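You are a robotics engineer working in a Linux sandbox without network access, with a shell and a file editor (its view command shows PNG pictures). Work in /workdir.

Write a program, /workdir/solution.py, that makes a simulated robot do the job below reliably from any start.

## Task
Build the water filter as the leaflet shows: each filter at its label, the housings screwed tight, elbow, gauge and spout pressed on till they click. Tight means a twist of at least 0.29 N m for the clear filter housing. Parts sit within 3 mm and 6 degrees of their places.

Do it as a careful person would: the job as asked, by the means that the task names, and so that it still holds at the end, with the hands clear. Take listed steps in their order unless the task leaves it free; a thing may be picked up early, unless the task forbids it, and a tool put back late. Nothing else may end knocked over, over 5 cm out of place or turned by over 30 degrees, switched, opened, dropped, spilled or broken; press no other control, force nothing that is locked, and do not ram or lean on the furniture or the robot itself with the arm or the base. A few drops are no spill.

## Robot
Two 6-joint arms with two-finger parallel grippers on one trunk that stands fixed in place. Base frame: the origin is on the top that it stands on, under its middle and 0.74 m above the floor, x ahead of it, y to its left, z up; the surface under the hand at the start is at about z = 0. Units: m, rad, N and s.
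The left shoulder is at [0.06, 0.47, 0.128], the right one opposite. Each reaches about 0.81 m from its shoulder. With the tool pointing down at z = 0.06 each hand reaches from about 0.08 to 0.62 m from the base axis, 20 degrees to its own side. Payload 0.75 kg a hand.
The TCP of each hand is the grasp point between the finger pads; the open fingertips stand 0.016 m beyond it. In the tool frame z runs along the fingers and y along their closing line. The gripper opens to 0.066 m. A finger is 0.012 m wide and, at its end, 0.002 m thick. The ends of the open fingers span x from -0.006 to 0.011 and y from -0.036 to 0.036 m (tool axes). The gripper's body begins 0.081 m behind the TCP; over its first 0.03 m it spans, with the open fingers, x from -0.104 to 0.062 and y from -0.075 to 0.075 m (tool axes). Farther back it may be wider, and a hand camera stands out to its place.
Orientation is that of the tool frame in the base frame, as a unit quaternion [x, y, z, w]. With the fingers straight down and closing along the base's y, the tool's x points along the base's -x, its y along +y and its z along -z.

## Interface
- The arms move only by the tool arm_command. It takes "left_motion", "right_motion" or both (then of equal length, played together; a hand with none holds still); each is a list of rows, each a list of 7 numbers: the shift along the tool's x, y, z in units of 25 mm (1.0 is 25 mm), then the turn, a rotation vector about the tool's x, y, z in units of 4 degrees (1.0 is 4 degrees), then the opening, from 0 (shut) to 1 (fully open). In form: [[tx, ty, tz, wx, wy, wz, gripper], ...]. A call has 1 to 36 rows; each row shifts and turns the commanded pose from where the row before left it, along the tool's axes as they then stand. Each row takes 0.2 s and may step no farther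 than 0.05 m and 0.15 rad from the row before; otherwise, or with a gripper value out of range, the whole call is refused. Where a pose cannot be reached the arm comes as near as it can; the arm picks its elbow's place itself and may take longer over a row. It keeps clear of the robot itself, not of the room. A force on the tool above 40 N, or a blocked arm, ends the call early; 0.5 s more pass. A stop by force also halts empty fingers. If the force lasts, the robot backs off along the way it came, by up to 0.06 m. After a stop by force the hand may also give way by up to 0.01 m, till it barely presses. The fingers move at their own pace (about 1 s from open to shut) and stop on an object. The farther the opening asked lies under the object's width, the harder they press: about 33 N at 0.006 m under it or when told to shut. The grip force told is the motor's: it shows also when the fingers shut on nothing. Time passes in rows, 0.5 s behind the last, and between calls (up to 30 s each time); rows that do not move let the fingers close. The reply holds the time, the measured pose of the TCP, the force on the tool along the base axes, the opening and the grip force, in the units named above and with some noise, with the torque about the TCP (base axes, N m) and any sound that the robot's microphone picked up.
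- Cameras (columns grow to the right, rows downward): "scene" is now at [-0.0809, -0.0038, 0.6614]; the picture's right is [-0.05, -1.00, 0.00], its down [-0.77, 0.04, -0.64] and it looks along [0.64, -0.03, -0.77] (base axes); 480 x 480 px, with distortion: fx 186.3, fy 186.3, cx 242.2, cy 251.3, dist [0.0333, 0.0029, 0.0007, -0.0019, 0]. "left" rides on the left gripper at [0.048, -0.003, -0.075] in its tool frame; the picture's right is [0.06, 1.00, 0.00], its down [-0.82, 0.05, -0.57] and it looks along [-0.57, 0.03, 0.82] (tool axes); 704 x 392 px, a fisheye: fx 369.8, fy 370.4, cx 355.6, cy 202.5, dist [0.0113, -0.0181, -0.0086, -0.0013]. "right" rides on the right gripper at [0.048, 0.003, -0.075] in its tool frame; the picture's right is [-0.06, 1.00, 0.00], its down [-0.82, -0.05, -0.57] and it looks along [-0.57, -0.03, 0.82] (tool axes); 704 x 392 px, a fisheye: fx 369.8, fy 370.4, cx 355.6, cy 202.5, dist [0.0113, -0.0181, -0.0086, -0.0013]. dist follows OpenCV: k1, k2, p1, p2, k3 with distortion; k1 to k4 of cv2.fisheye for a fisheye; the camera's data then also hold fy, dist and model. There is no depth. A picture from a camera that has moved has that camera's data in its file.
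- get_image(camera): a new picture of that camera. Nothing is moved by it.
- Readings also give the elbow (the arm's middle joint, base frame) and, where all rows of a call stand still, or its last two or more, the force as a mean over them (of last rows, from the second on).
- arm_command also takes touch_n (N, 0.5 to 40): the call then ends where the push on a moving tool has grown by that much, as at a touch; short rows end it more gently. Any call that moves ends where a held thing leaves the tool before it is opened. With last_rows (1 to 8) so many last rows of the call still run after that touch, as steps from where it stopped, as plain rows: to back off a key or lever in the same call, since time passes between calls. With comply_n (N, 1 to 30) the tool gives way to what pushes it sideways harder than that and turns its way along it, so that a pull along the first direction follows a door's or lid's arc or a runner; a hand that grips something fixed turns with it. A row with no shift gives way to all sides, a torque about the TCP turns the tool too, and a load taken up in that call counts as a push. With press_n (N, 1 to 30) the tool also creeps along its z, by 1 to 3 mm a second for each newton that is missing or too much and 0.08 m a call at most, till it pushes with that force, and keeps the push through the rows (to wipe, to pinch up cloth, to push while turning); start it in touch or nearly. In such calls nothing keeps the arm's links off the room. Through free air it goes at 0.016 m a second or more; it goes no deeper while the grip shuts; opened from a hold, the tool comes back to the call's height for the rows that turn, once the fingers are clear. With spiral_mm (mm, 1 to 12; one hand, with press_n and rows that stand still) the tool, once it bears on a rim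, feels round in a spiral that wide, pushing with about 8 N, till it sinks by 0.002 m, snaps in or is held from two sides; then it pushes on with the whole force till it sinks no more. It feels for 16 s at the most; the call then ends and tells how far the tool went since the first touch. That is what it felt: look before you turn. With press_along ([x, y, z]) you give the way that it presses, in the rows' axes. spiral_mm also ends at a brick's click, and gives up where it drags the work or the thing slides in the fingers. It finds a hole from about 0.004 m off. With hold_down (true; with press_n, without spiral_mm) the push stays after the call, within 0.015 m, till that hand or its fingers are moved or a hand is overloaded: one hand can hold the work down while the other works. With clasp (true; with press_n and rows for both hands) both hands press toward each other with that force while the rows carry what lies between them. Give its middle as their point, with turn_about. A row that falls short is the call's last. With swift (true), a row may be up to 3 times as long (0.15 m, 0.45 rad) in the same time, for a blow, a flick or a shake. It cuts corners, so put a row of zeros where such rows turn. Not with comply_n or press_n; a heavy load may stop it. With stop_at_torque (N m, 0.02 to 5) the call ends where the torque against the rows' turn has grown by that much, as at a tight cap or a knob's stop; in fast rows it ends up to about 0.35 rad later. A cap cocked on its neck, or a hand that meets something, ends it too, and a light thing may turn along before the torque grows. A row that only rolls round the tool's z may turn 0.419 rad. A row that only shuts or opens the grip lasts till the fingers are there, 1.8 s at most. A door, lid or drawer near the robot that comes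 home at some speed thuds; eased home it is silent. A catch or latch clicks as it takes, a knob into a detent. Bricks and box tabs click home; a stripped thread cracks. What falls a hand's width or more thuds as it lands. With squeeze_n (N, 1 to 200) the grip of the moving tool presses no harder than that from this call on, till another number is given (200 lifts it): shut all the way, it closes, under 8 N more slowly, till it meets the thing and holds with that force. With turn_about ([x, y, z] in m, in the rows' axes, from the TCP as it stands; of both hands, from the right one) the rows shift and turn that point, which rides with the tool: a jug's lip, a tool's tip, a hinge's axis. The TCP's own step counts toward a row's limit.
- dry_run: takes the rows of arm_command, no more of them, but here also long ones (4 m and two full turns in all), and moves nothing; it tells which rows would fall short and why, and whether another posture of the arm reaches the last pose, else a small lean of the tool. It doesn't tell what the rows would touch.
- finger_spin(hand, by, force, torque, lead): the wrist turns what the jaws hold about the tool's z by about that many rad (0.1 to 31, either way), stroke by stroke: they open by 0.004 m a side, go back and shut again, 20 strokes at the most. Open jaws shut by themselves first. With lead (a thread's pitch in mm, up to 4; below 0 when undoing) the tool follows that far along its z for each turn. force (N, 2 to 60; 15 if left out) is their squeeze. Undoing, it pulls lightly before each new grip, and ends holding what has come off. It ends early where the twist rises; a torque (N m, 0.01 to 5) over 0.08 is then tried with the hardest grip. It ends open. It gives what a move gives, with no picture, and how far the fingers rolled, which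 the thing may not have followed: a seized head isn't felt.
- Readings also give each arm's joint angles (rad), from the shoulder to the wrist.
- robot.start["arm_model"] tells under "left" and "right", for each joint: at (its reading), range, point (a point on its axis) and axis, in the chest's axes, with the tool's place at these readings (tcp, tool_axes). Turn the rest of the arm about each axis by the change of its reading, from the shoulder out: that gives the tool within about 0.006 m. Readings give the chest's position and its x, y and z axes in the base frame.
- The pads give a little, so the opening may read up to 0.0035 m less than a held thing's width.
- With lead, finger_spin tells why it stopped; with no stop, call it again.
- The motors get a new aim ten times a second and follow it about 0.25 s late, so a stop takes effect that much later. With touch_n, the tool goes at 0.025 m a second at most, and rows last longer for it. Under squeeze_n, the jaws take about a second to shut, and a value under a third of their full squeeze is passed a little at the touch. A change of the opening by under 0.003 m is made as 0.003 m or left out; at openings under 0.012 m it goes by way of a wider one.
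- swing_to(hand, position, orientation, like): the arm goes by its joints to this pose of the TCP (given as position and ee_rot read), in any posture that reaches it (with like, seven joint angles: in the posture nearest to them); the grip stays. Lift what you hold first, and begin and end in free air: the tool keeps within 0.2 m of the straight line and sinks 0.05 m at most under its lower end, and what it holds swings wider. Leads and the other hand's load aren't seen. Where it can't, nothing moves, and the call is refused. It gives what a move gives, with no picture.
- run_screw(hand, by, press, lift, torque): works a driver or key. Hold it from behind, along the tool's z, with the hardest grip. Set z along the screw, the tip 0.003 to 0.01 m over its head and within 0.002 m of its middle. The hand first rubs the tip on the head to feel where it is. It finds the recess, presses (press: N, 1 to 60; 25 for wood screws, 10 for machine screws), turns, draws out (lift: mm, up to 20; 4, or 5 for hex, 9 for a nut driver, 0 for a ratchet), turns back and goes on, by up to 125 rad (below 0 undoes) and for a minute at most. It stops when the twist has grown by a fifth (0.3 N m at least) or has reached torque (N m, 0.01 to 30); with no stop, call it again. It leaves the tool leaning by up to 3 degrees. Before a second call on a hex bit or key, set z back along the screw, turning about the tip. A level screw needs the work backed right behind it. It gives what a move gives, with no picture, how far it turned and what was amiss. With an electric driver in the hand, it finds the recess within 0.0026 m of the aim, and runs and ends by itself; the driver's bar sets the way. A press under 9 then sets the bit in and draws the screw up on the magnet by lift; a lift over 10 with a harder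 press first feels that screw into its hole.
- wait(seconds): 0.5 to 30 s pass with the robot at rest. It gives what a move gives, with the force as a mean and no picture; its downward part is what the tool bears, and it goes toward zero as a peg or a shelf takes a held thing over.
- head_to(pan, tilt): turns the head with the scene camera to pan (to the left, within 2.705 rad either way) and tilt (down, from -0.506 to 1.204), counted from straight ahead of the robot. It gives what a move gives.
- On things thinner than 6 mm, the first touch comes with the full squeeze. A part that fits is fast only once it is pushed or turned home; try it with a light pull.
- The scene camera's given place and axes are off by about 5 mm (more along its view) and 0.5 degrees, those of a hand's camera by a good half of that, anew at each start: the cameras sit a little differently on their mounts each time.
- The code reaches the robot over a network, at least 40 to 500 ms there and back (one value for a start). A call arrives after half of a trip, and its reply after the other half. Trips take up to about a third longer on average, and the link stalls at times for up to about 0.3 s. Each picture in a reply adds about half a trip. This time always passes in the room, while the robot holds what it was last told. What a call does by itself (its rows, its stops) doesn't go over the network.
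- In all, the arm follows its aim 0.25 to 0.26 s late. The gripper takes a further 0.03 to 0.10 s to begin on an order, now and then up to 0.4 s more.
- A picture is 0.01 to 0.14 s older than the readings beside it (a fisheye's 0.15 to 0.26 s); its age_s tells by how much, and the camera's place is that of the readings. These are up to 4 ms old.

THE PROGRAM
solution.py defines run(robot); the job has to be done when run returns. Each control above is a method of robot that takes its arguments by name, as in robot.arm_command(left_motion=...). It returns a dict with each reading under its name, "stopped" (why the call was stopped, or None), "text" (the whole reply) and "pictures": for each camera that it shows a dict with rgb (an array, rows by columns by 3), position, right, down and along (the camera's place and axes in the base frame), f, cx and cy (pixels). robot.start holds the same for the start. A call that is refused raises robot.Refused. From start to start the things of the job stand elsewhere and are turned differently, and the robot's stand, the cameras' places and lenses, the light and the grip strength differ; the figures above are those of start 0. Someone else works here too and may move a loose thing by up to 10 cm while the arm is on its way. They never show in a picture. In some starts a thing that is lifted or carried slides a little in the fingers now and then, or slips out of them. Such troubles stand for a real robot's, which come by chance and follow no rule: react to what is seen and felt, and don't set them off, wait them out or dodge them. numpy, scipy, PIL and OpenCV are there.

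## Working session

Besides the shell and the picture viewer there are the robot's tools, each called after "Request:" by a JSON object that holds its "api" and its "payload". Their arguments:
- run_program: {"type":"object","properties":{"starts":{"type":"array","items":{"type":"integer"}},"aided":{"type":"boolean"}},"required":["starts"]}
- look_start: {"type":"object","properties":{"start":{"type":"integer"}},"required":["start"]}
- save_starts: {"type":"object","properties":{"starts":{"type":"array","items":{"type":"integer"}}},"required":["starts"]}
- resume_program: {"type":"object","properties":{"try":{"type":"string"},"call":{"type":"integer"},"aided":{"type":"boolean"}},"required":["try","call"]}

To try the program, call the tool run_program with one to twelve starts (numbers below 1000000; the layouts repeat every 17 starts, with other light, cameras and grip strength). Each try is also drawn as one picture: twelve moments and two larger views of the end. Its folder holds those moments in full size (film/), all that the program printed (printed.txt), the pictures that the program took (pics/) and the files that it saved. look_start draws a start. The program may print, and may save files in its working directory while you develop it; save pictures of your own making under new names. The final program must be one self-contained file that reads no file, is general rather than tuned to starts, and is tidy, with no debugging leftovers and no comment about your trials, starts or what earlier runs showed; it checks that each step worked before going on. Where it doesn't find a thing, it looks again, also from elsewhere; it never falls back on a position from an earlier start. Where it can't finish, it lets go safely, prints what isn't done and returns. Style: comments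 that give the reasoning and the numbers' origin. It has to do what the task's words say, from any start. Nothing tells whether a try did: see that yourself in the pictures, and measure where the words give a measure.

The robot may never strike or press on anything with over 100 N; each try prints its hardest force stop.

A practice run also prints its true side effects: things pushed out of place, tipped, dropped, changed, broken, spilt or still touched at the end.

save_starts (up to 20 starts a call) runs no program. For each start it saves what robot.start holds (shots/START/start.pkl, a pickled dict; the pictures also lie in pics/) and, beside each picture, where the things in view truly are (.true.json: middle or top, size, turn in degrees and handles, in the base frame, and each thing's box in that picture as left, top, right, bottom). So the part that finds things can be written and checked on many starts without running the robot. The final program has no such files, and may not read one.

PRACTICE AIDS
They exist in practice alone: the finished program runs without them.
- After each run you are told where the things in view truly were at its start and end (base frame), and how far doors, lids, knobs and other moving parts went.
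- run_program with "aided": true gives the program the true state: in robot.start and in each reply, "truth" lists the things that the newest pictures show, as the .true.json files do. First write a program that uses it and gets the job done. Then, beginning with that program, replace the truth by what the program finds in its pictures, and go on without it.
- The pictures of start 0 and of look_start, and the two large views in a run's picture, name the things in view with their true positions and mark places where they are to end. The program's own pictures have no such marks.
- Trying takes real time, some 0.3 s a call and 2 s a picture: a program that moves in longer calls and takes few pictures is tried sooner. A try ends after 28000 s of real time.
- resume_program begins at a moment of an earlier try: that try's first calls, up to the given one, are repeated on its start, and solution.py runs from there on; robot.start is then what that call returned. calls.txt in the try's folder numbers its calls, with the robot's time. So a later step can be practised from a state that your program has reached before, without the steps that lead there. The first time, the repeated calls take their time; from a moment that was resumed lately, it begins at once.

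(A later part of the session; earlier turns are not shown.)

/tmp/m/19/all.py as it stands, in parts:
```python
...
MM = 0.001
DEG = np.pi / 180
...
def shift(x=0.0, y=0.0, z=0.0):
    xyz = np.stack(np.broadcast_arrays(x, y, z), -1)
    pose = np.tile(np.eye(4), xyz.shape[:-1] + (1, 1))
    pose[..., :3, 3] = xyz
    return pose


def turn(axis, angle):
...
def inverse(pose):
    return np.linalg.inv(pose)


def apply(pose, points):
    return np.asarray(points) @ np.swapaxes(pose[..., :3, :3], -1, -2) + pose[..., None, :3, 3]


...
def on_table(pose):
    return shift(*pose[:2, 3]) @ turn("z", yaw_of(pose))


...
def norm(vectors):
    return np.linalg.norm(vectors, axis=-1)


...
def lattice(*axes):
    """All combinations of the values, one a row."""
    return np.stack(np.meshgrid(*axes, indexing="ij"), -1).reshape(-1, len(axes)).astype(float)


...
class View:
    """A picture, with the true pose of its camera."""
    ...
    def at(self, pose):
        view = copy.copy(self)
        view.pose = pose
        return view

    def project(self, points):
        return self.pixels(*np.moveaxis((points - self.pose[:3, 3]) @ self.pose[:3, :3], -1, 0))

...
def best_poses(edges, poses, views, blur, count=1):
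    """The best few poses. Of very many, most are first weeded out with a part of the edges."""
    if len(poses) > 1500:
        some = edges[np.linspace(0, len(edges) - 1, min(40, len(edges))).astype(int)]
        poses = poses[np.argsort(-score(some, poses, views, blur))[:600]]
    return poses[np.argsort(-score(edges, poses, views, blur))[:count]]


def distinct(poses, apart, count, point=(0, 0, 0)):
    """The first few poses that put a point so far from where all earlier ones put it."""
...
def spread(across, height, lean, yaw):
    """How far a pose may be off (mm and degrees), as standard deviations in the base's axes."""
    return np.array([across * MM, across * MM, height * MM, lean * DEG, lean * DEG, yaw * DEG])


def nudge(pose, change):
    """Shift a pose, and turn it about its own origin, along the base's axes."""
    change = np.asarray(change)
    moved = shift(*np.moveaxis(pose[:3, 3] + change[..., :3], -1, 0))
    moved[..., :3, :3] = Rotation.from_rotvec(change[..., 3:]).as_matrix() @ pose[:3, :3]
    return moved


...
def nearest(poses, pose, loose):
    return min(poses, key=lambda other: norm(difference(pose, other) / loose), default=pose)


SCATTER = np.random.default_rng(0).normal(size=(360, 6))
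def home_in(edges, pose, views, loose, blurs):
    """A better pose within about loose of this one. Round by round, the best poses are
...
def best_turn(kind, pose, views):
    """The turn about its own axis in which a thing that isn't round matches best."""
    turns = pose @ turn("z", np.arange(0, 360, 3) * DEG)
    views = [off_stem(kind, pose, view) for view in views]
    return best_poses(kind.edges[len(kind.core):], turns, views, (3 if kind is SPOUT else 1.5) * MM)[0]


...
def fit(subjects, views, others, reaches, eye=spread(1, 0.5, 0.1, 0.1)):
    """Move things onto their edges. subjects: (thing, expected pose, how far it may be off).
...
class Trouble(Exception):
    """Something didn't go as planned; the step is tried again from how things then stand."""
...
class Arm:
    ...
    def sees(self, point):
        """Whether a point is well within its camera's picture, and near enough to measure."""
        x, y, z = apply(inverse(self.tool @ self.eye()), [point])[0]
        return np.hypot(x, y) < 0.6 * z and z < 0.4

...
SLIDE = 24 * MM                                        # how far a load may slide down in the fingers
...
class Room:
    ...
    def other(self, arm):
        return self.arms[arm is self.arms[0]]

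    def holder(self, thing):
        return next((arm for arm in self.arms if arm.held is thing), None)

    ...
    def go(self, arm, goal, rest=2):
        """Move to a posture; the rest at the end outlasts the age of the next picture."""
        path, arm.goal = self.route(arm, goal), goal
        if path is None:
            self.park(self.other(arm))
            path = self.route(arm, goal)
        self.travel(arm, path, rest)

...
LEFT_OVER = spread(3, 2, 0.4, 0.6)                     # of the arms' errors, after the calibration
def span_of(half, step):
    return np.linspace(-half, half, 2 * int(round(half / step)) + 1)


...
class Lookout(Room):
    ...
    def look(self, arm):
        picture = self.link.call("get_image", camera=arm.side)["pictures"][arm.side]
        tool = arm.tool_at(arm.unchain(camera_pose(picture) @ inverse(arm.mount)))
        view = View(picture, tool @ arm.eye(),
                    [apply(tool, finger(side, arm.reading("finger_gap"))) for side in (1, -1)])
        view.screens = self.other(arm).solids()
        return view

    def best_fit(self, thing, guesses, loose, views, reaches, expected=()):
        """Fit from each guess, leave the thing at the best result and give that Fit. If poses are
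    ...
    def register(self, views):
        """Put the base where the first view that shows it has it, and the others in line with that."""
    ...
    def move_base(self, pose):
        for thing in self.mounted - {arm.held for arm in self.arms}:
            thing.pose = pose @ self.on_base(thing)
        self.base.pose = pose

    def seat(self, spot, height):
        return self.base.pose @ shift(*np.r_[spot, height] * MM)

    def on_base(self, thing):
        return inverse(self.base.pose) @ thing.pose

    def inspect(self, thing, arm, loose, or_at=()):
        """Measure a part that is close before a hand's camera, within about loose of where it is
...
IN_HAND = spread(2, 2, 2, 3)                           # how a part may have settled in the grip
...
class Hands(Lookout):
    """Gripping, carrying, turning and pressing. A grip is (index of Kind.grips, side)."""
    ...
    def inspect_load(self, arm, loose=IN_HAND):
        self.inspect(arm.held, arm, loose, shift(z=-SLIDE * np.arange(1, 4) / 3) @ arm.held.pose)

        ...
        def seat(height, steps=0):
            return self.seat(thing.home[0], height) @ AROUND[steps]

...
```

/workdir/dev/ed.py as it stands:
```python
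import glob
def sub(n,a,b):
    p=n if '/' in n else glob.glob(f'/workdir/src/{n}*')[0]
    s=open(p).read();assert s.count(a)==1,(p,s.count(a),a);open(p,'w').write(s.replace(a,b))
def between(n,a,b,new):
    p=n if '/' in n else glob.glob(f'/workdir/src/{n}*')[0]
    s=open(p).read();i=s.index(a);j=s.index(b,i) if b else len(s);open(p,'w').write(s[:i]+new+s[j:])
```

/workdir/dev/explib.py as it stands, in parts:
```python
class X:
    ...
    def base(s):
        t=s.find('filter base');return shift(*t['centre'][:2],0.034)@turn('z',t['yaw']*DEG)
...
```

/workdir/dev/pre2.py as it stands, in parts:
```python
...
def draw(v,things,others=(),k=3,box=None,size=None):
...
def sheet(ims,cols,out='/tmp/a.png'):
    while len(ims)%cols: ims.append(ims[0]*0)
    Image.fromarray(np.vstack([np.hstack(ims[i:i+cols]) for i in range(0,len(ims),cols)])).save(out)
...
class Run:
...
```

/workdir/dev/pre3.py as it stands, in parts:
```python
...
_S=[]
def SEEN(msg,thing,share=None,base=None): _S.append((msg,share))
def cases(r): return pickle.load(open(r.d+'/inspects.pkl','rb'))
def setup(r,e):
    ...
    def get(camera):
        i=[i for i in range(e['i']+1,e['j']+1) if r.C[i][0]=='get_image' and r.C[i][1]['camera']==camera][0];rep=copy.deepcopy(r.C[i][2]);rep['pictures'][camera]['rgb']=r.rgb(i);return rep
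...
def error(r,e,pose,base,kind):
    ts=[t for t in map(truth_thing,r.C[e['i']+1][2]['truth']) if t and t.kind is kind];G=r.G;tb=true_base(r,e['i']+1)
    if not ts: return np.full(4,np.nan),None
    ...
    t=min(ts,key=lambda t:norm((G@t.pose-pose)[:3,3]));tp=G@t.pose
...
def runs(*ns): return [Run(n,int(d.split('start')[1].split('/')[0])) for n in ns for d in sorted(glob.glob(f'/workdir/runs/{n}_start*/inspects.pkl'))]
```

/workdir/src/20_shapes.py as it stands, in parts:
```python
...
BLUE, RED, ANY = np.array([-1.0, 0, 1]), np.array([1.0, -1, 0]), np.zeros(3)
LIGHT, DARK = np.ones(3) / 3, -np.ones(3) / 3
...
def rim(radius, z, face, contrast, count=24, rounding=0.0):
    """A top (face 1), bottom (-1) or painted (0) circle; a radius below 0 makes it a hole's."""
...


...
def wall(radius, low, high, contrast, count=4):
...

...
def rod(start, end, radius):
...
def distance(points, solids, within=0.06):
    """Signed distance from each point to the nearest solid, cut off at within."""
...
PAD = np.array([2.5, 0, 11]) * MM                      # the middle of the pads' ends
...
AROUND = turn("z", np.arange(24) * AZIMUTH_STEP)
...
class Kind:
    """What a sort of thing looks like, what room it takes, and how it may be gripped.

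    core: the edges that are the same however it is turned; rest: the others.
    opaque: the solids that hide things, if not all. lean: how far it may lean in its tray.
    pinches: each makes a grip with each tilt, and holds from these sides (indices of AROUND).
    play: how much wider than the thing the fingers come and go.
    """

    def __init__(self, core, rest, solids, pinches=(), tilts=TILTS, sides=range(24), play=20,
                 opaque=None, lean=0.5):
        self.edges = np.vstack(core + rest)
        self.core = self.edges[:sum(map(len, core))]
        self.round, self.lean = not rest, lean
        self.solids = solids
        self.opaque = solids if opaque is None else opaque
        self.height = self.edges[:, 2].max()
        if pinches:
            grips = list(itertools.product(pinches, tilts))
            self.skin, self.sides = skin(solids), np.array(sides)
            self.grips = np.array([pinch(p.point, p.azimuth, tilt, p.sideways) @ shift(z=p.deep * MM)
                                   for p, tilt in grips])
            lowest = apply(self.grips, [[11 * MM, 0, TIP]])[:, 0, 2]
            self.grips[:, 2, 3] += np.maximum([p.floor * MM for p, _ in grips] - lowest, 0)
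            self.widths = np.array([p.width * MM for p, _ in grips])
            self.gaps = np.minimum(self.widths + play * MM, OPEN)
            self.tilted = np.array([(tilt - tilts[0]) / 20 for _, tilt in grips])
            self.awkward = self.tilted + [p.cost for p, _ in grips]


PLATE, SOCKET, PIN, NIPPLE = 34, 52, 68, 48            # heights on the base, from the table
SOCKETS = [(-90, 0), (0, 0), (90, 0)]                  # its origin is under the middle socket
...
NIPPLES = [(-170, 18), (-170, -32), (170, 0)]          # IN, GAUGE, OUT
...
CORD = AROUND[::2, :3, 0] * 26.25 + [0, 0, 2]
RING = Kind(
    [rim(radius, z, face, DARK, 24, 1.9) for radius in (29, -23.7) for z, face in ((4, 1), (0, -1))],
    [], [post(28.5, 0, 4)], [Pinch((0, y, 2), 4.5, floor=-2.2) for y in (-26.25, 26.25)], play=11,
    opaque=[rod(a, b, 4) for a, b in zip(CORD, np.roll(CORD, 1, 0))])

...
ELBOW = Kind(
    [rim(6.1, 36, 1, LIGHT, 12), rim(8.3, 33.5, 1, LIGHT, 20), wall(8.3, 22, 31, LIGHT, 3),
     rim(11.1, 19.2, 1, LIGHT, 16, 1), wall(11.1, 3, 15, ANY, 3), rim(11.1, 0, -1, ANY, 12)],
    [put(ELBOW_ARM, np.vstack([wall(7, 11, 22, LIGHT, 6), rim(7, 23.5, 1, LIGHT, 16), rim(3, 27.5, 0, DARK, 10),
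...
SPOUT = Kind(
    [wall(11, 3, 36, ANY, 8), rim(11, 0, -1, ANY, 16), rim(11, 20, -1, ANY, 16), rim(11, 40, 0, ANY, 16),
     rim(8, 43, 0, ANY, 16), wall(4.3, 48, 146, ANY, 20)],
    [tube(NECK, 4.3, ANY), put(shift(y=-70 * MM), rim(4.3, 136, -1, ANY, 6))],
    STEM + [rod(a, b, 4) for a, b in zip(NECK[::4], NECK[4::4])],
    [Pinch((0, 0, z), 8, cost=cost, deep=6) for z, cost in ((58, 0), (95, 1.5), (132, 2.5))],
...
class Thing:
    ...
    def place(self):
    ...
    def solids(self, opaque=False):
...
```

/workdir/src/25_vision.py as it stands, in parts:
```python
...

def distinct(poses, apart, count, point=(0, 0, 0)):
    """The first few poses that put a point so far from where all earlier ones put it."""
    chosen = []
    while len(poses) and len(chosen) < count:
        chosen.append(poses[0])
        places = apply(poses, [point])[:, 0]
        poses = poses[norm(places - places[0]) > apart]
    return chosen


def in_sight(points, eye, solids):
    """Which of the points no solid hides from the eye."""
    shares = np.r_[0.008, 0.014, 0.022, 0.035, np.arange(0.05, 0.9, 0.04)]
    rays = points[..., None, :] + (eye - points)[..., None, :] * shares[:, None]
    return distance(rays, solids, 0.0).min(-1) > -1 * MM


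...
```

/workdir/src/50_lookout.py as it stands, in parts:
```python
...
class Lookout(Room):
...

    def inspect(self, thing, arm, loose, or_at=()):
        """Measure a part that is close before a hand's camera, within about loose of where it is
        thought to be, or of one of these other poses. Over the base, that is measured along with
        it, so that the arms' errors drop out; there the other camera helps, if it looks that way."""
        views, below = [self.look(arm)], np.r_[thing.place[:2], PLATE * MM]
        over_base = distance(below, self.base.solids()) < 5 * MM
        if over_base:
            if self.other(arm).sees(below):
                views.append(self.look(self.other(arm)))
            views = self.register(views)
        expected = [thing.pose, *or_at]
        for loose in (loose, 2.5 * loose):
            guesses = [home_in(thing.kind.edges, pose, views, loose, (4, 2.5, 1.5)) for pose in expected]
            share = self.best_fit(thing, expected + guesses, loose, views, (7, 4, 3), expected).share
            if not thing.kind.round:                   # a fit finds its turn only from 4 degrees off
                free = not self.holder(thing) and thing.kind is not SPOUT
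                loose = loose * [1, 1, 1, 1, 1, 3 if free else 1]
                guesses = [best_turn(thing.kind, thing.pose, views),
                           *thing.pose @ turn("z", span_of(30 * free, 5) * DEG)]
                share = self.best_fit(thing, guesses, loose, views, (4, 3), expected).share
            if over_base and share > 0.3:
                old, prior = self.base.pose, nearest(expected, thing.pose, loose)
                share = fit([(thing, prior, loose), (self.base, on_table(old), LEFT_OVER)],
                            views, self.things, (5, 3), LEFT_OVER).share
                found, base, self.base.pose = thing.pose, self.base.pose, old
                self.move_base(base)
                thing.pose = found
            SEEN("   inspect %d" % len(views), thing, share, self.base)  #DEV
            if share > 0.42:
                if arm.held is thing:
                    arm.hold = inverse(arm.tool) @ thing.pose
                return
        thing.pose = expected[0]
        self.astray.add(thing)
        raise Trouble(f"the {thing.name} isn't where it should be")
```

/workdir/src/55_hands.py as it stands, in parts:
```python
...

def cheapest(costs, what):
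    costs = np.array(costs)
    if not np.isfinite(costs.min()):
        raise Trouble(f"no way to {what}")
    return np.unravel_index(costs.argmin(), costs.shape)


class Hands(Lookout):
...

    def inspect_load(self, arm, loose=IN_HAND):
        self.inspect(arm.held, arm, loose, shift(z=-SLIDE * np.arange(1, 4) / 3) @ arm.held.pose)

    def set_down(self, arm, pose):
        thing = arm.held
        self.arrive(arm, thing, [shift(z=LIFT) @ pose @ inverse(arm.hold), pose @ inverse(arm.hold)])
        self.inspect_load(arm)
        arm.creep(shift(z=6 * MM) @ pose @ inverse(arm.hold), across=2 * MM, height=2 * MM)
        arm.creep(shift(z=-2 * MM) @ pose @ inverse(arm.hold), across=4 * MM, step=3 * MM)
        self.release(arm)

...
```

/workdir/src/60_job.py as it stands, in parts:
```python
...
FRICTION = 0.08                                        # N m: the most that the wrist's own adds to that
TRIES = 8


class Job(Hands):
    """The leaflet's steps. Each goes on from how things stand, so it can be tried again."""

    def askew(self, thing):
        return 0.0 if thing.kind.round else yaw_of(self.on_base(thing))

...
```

View /tmp/a.png

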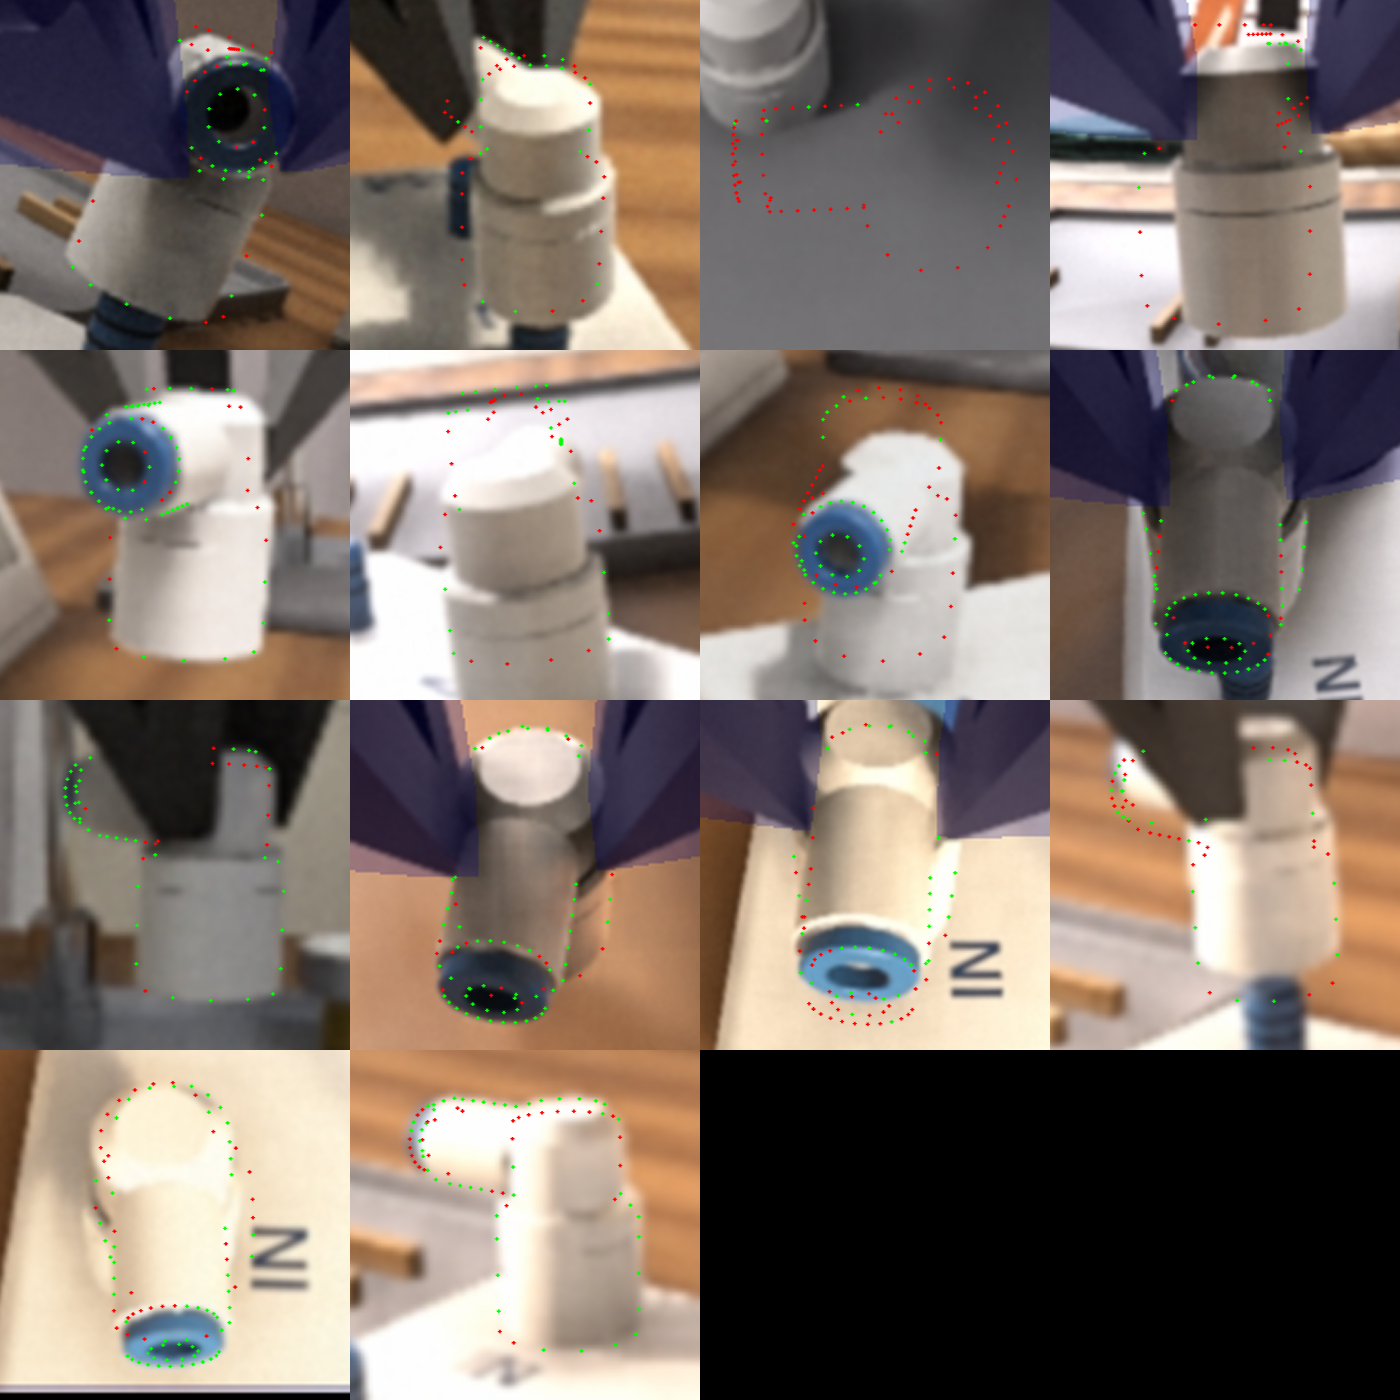

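```bash
cd /workdir; export OMP_NUM_THREADS=1 OPENBLAS_NUM_THREADS=1; python3 - <<'E'
exec(open('dev/ed.py').read())
sub('20','''    [rim(6.1, 36, 1, LIGHT, 12), rim(8.3, 33.5, 1, LIGHT, 20), wall(8.3, 22, 31, LIGHT, 3),
     rim(11.1, 19.2, 1, LIGHT, 16, 1), wall(11.1, 3, 15, ANY, 3), rim(11.1, 0, -1, ANY, 12)],''','''    [rim(6.1, 36, 1, LIGHT, 12), rim(8.3, 33.5, 1, LIGHT, 12), wall(8.3, 22, 31, LIGHT, 4),
     rim(11.1, 19.2, 1, LIGHT, 16, 1), wall(11.1, 2, 17, ANY, 7), rim(11.1, 0, -1, ANY, 20)],''')
sub('20','''    play: how much wider than the thing the fingers come and go.
''','''    play: how much wider than the thing the fingers come and go.
    sure: the share of its outline that shows in a close picture, at the least.
''')
sub('20','''                 opaque=None, lean=0.5):''','''                 opaque=None, lean=0.5, sure=0.45):''')
sub('20','self.round, self.lean = not rest, lean','self.round, self.lean, self.sure = not rest, lean, sure')
sub('20','''    opaque=[rod(a, b, 4) for a, b in zip(CORD, np.roll(CORD, 1, 0))])''','''    opaque=[rod(a, b, 4) for a, b in zip(CORD, np.roll(CORD, 1, 0))], sure=0.6)''')
between('25','def distinct(','def in_sight','''def distinct(poses, apart, count, points=((0, 0, 0),)):
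    """The first few poses that put some of these points so far from where earlier ones put them."""
    chosen = []
    while len(poses) and len(chosen) < count:
        chosen.append(poses[0])
        places = apply(poses, points)
        poses = poses[norm(places - places[0]).max(1) > apart]
    return chosen


''')
between('50','    def inspect(',None,'''    def inspect(self, thing, arm, loose, or_at=()):
        """Measure a part that is close before a hand's camera, within about loose of where it is
        thought to be, or of one of these other poses. Over the base, that is measured along with
        it, so that the arms' errors drop out; there the other camera helps, if it looks that way."""
        views, below, first = [self.look(arm)], np.r_[thing.place[:2], PLATE * MM], thing.pose
        over_base = distance(below, self.base.solids()) < 5 * MM
        if over_base:
            if self.other(arm).sees(below):
                views.append(self.look(self.other(arm)))
            views = self.register(views)
        share, prior = self.match(thing, views, loose, np.reshape(or_at, (-1, 4, 4)))
        if over_base and share > 0.3:
            old = self.base.pose
            share, _, _, cameras = fit([(thing, prior, loose), (self.base, on_table(old), LEFT_OVER)],
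                                       views, self.things, (5, 3), LEFT_OVER)
            found, base, self.base.pose = thing.pose, self.base.pose, old
            self.move_base(base)
            thing.pose, views = found, list(map(View.at, views, cameras))
        SEEN("   inspect %d" % len(views), thing, share, self.base)  #DEV
        if share < thing.kind.sure:
            thing.pose = first
            self.astray.add(thing)
            raise Trouble(f"the {thing.name} isn't where it should be")
        if arm.held is thing:
            arm.hold = inverse(arm.tool) @ thing.pose
        return views

    def match(self, thing, views, loose, or_at):
        """Lay a part's outline on the pictures, from many starts, as a fit takes the nearest edges.
        Gives the share that matches, and the expected pose next to which it was found."""
        kind, edges, expected = thing.kind, thing.kind.edges, [thing.pose]
        if len(or_at):
            expected += distinct(best_poses(edges, or_at, views, 3 * MM, 200),
                                 np.ptp(edges[:, :3], axis=0).max() / 10, 4, edges[::9, :3])
        guesses = expected + [home_in(edges, pose, views, loose, (4, 2.5, 1.5)) for pose in expected]
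        share = self.best_fit(thing, guesses, loose, views, (7, 4, 3), expected).share
        if share < kind.sure + 0.2:
            wide = np.maximum(2 * loose, spread(3, 3, 2, 4))
            guesses = [thing.pose, home_in(edges, expected[0], views, 1.25 * wide, (4, 2.5, 1.5)),
                       *nudge(thing.pose, SCATTER[:24] * wide)]
            share = self.best_fit(thing, guesses, loose, views, (12, 7, 4, 3), expected).share
        if not kind.round:                             # a fit finds its turn only from 4 degrees off
            free = not self.holder(thing) and kind is not SPOUT
            guesses = [best_turn(kind, thing.pose, views), *thing.pose @ turn("z", span_of(30 * free, 5) * DEG)]
            share = self.best_fit(thing, guesses, loose, views, (4, 3), expected).share
        return share, nearest(expected, thing.pose, loose)
''')
between('55','    def inspect_load(','    def set_down','''    def inspect_load(self, arm, loose=IN_HAND):
        """A load may have swung between the pads, and slid down if there is enough of it."""
        thing, pads = arm.held, arm.tool @ shift(*PAD)
        swung = pads @ turn("y", span_of(30, 10) * DEG) @ inverse(pads) @ thing.pose
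        slides = shift(z=-np.arange(0, min(SLIDE, thing.kind.height) + MM, 6 * MM))
        self.inspect(thing, arm, loose, slides[:, None] @ swung)

''')
sub('60','''TRIES = 8
''','''TRIES = 8
# How a ring may come to lie on its socket: tilted (degrees), its low side off the socket's wall
# and off the plate (mm).
RING_LIES = AROUND[:, None] @ [
    shift((26 + out) * MM, 0, up * MM) @ turn("y", tilt * DEG) @ shift(-26 * MM)
    for tilt, out, up in lattice(range(0, 29, 7), range(0, 13, 4), range(0, 19, 6)) if tilt + up < 29
] @ inverse(AROUND)[:, None]
''')
sub('55','''

def cheapest(''','''# How the spout may stand on its nipple: till it has clicked, its neck's weight makes it lean.
SPOUT_STANDS = turn("z", np.arange(0, 360, 3) * DEG)[:, None] @ turn("x", [0, 5.3 * DEG])


def cheapest(''')
E
cat > dev/i1.py <<'E'
exec(open('/workdir/dev/pre3.py').read())
for f in('55_hands','60_job'): exec(open(f'/workdir/src/{f}.py').read())
rows={};t0=time.time();n=0
for r in runs(*sys.argv[1].split(',')):
    for e in cases(r):
        if len(sys.argv)>2 and e['name'] not in sys.argv[2]: continue
        w,t,a=setup(r,e);_S.clear();n+=1
        loose,alt=e['loose'],e.get('alt',[])
        if t.kind is RING and t in w.mounted: alt=w.seat(min(SOCKETS,key=lambda s:norm(w.on_base(t)[:2,3]/MM-s)),PLATE)@RING_LIES
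        if t.kind is SPOUT and t in w.mounted and a.held is not t: alt=w.seat(NIPPLES[2],PLATE+1)@SPOUT_STANDS
        try: Hands.inspect_load(w,a,loose) if e['caller']=='inspect_load' else w.inspect(t,a,loose,alt)
        except Trouble as x: print(r.st,e['i'],x,'%.2f'%_S[-1][1] if _S else '',error(r,e,t.pose,w.base.pose,t.kind)[0]);continue
        err,tr=error(r,e,t.pose,w.base.pose,t.kind)
        if tr is None: continue
        key=t.name,'held' if a.held is t else 'base' if t in w.mounted else 'tray';rows.setdefault(key,[]).append(np.r_[_S[-1][1]*100,err])
        if key[1]!='tray' and (norm(err[:2])>2.2+tr[1]*t.kind.height*17.5*(0.5 if t.kind is not SPOUT else 2) or abs(err[2])>2.5+2*(t.kind is SPOUT) or abs(err[3])>3) or abs(err[3])>5: print(r.st,e['i'],*key,e['caller'],'%.2f'%_S[-1][1],err,'tilt',tr[1])
for k,v in sorted(rows.items()):
    v=np.array(v);print(*k,len(v),'share',np.percentile(v[:,0],[0,5,50]).round(),'mean',np.median(v[:,1:],0),'sd',v[:,1:].std(0))
print('%.2f s each'%((time.time()-t0)/n))
E
(python3 dev/i1.py 020 elbow,spout > /tmp/a1.txt 2>&1 &  python3 dev/i1.py 020 ring > /tmp/a2.txt 2>&1; wait); cat /tmp/a1.txt /tmp/a2.txt | sed 's/  */ /g' | cut -c1-120
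```

```text
19 582 the elbow isn't where it should be 0.15 [-33.9 -59.5 -2.2 14.8]
19 705 spout held inspect_load 0.58 [ -0.7 -3.5 -20.4 -1.3] tilt 1
19 711 spout held take_and_turn 0.47 [ 1.6 -4. -19.4 -2.2] tilt 1
19 720 spout base come_to 0.73 [ 1.1 -2.8 -5.3 0.6] tilt 6
19 729 spout held take_and_turn 0.64 [ 1.4 -1.4 -5. 18.5] tilt 7
19 734 spout base let_go 0.53 [-2.2 3.1 -1.3 48.9] tilt 6
19 745 spout held take_and_turn 0.69 [-4.4 2.5 -1.6 38. ] tilt 6
19 747 spout held take_and_turn 0.72 [-2.8 2.5 -1.2 37.7] tilt 5
19 759 the base isn't where it was [ 0.4 2.6 -2.8 37.5]
21 1439 elbow tray come_to 0.57 [ 0.3 -4. 2.6 18.4] tilt 0
21 1447 elbow held inspect_load 0.59 [-3.7 0.8 0.1 11.5] tilt 1
21 1451 elbow held inspect_load 0.53 [ 0.1 -0.6 0.1 26.5] tilt 1
21 1461 elbow held inspect_load 0.54 [ 0.8 -0.1 0. 28.8] tilt 2
21 1475 elbow held inspect_load 0.57 [ 0.8 0.7 0.6 26.6] tilt 3
21 1487 elbow held take_and_turn 0.59 [-2.6 -4.6 -0. 2.2] tilt 5
21 1492 elbow base let_go 0.47 [-3. -4. 11.7 8. ] tilt 0
21 1496 elbow base come_to 0.54 [ 0. -2.9 8. 3.2] tilt 0
21 1504 the elbow isn't where it should be 0.38 [-1.3 -1. 3.1 -6.5]
21 1517 the elbow isn't where it should be 0.44 [ -0.4 -4.4 3.7 -25.4]
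21 1595 the elbow isn't where it should be 0.30 [180.8 68.4 -26.8 168.7]
21 1604 elbow tray come_to 0.48 [ 166. -64.2 10.1 -167.9] tilt 0
21 1678 spout tray come_to 0.72 [ 2.2 0.5 -2. -6.2] tilt 4
21 1688 the spout isn't where it should be 0.41 [-40.3 -17.2 -17.3 69.2]
21 1693 the spout isn't where it should be 0.27 [-33.1 -28. -20.1 68.8]
21 1719 the spout isn't where it should be 0.29 [-17. -71.9 -2.6 45.9]
21 1739 the base isn't where it was [ 116. 17. -56.3 -156.1]
21 1743 the spout isn't where it should be 0.41 [ 110.4 15.9 -58.4 -156.4]
21 1766 the spout isn't where it should be 0.31 [ 110.8 15.4 -58.5 -156.2]
22 682 spout base let_go 0.68 [-2.2 3.8 -5.8 -0.4] tilt 0
24 734 the spout isn't where it should be 0.43 [-3.6 -5.1 -0.3 0.7]
24 779 the base isn't where it was [-1. -0.3 -0.3 3.9]
24 785 the base isn't where it was [-1. -0.3 -0.3 3.9]
24 802 spout held take_and_turn 0.55 [6.6 0.6 1.4 5.3] tilt 2
24 811 spout base come_to 0.73 [ 5.1 2.1 -6.5 1.6] tilt 5
24 820 spout held take_and_turn 0.65 [ 1.1 -3.9 -1.3 -11.8] tilt 3
24 822 spout held take_and_turn 0.59 [ 0.7 -1.1 -9.5 -11.1] tilt 3
24 834 the base isn't where it was [ -0.9 1. -8.7 -10.4]
25 748 spout held inspect_load 0.74 [ 1.9 2.6 -0.8 0.7] tilt 0
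25 778 spout held inspect_load 0.78 [ 1.2 2. 0.5 -0.7] tilt 0
25 811 the base isn't where it was [-0.6 -1.1 1.1 -0.7]
25 829 spout held take_and_turn 0.81 [ 6.7 -2.1 1.7 -20.6] tilt 4
25 834 spout base let_go 0.64 [ 0.5 -0.2 -3.3 -6.8] tilt 4
25 846 spout held take_and_turn 0.70 [ 5. -1.5 1.5 3.3] tilt 4
25 848 spout held take_and_turn 0.71 [ 4.6 -1.6 1.4 3.2] tilt 4
26 776 the base isn't where it was [-0.9 -2.9 -3.3 0.2]
26 786 spout base come_to 0.70 [ 0.5 -0.8 1.1 -5. ] tilt 5
27 820 spout held take_and_turn 0.61 [ 1.9 -2.1 -0.3 -3.3] tilt 4
27 832 spout base let_go 0.64 [ 2.4 1.9 -0.6 -0.1] tilt 0
30 1136 elbow held inspect_load 0.58 [ 1. -1.2 0.6 5.2] tilt 0
30 1193 elbow base let_go 0.60 [ 0.9 -3.8 1.3 -1.5] tilt 0
30 1322 spout base let_go 0.81 [ 0. -2.7 -1.6 -0.7] tilt 0
33 684 spout held inspect_load 0.68 [ 2.4 -4.2 0.8 3.4] tilt 2
33 700 spout held inspect_load 0.48 [ 4.8 -5.6 -2. -4.6] tilt 3
33 706 spout held take_and_turn 0.54 [ 5.2 -8.1 -3.7 -4.4] tilt 4
33 767 spout base let_go 0.70 [-1.2 2.7 -5.1 2. ] tilt 5
33 771 spout base come_to 0.68 [ 5.9 -2.1 -0.6 66.1] tilt 5
33 778 spout held take_and_turn 0.63 [ 3.1 -0.9 -1.7 7.3] tilt 6
33 780 spout held take_and_turn 0.66 [-1.7 -1.6 -0.4 7.3] tilt 6
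elbow base 30 share [47. 56. 67.] mean [-0.1 -0.1 0.7 0. ] sd [0.7 1.4 2.3 1.7]
elbow held 59 share [53. 56. 68.] mean [ 0.1 -0.5 0.3 0.1] sd [1. 1.1 0.6 6.2]
elbow tray 19 share [48. 56. 66.] mean [0.3 0. 0.4 0.2] sd [37.1 14.6 2.4 38. ]
spout base 27 share [53. 64. 72.] mean [ 0.1 -0.1 -1.3 -0.3] sd [ 2.4 2. 2.4 15.5]
spout held 57 share [47. 53. 67.] mean [ 1.1 -1.9 0.4 0.1] sd [3.2 2.6 4.2 8.5]
spout tray 12 share [64. 66. 73.] mean [ 0.1 0.3 -0.2 -0.2] sd [1.4 3.2 1.6 2. ]
0.31 s each
29 124 the ring isn't where it should be 0.29 [ 2.6 1.6 -22.1 0. ]
29 128 the ring isn't where it should be 0.30 [ -0.2 1.8 -43.6 0. ]
30 108 the ring isn't where it should be 0.49 [ -7.2 7.9 -23.4 0. ]
30 111 the ring isn't where it should be 0.48 [ -7.5 5.9 -19.7 0. ]
30 116 the ring isn't where it should be 0.25 [ -7.6 5.9 -18.9 0. ]
30 129 the ring isn't where it should be 0.37 [ -7.6 5.8 -18. 0. ]
30 139 the ring isn't where it should be 0.27 [ -8.5 5.6 -38.3 0. ]
30 148 the ring isn't where it should be 0.39 [ -8.4 6.2 -63. 0. ]
30 155 ring base seat_ring 0.88 [ 0.3 -0.4 2.9 0. ] tilt 26
31 136 the ring isn't where it should be 0.58 [ 4.2 -6.2 0.3 0. ]
31 141 the ring isn't where it should be 0.40 [-2.5 6.9 4.2 0. ]
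31 153 the ring isn't where it should be 0.59 [-0.7 0.5 -0.4 0. ]
ring base 191 share [70. 77. 85.] mean [-0.3 0.2 0.3 0. ] sd [0.8 0.6 0.4 0. ]
ring held 122 share [71. 79. 87.] mean [0.2 0.1 0.2 0. ] sd [0.5 0.6 0.4 0. ]
ring tray 39 share [76. 79. 85.] mean [-0.3 0.3 0. 0. ] sd [1.2 1. 1.3 0. ]
0.23 s each
```

```bash
cd /workdir; export OMP_NUM_THREADS=1 OPENBLAS_NUM_THREADS=1; cat > dev/i2.py <<'E'
exec(open('/workdir/dev/pre3.py').read())
for f in('55_hands','60_job'): exec(open(f'/workdir/src/{f}.py').read())
ims=[];R={};Z=os.environ.get('Z')
for s in sys.argv[1:]:
    n,st,i=s.split(':');r=R.setdefault((n,st),Run(n,int(st)));e=min(cases(r),key=lambda e:abs(e['i']-int(i)));w,t,a=setup(r,e);V=[];f0=fit
    def fit(sub,views,*x,**k):
        o=f0(sub,views,*x,**k);V[:]=[v.at(p) for v,p in zip(views,o.cameras)];return o
    loose,alt=e['loose'],e.get('alt',[])
    if t.kind is RING and t in w.mounted: alt=w.seat(min(SOCKETS,key=lambda s:norm(w.on_base(t)[:2,3]/MM-s)),PLATE)@RING_LIES
    if t.kind is SPOUT and t in w.mounted and a.held is not t: alt=w.seat(NIPPLES[2],PLATE+1)@SPOUT_STANDS
    try: Hands.inspect_load(w,a,loose) if e['caller']=='inspect_load' else w.inspect(t,a,loose,alt)
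    except Trouble as x: print(x)
    fit=f0;print(s,'%.2f'%_S[-1][1],error(r,e,t.pose,w.base.pose,t.kind)[0])
    for v in V:
        if Z=='c':
            p=v.project(apply(t.pose,[[0,0,-.012],[0,0,.056]]));c=p.mean(0);h=max(norm(p[1]-p[0])/2,35);ims.append(draw(v,[t],w.things,280/(2*h),(c[0]-h,c[1]-h,c[0]+h,c[1]+h)))
        else: ims.append(draw(v,[t],w.things,1.,(0,0,704,392)) if not Z else draw(v,[t],w.things,size=350))
sheet(ims,5 if Z=='c' else 4 if Z else 2)
E
Z=c python3 dev/i2.py 020:19:696 020:24:734 020:33:684 020:33:700 020:25:748 020:22:666 020:31:1083 020:21:1678
```

```text
020:19:696 0.71 [-5.2 -3.2  0.   1.6]
the spout isn't where it should be
020:24:734 0.43 [-3.6 -5.1 -0.3  0.7]
020:33:684 0.68 [ 2.4 -4.2  0.8  3.4]
020:33:700 0.48 [ 4.8 -5.6 -2.  -4.6]
020:25:748 0.74 [ 1.9  2.6 -0.8  0.7]
020:22:666 0.74 [ 0.1 -0.9  0.8 -0.4]
020:31:1083 0.78 [-1.5 -3.1  0.8 -1.5]
020:21:1678 0.72 [ 2.2  0.5 -2.  -6.2]
```

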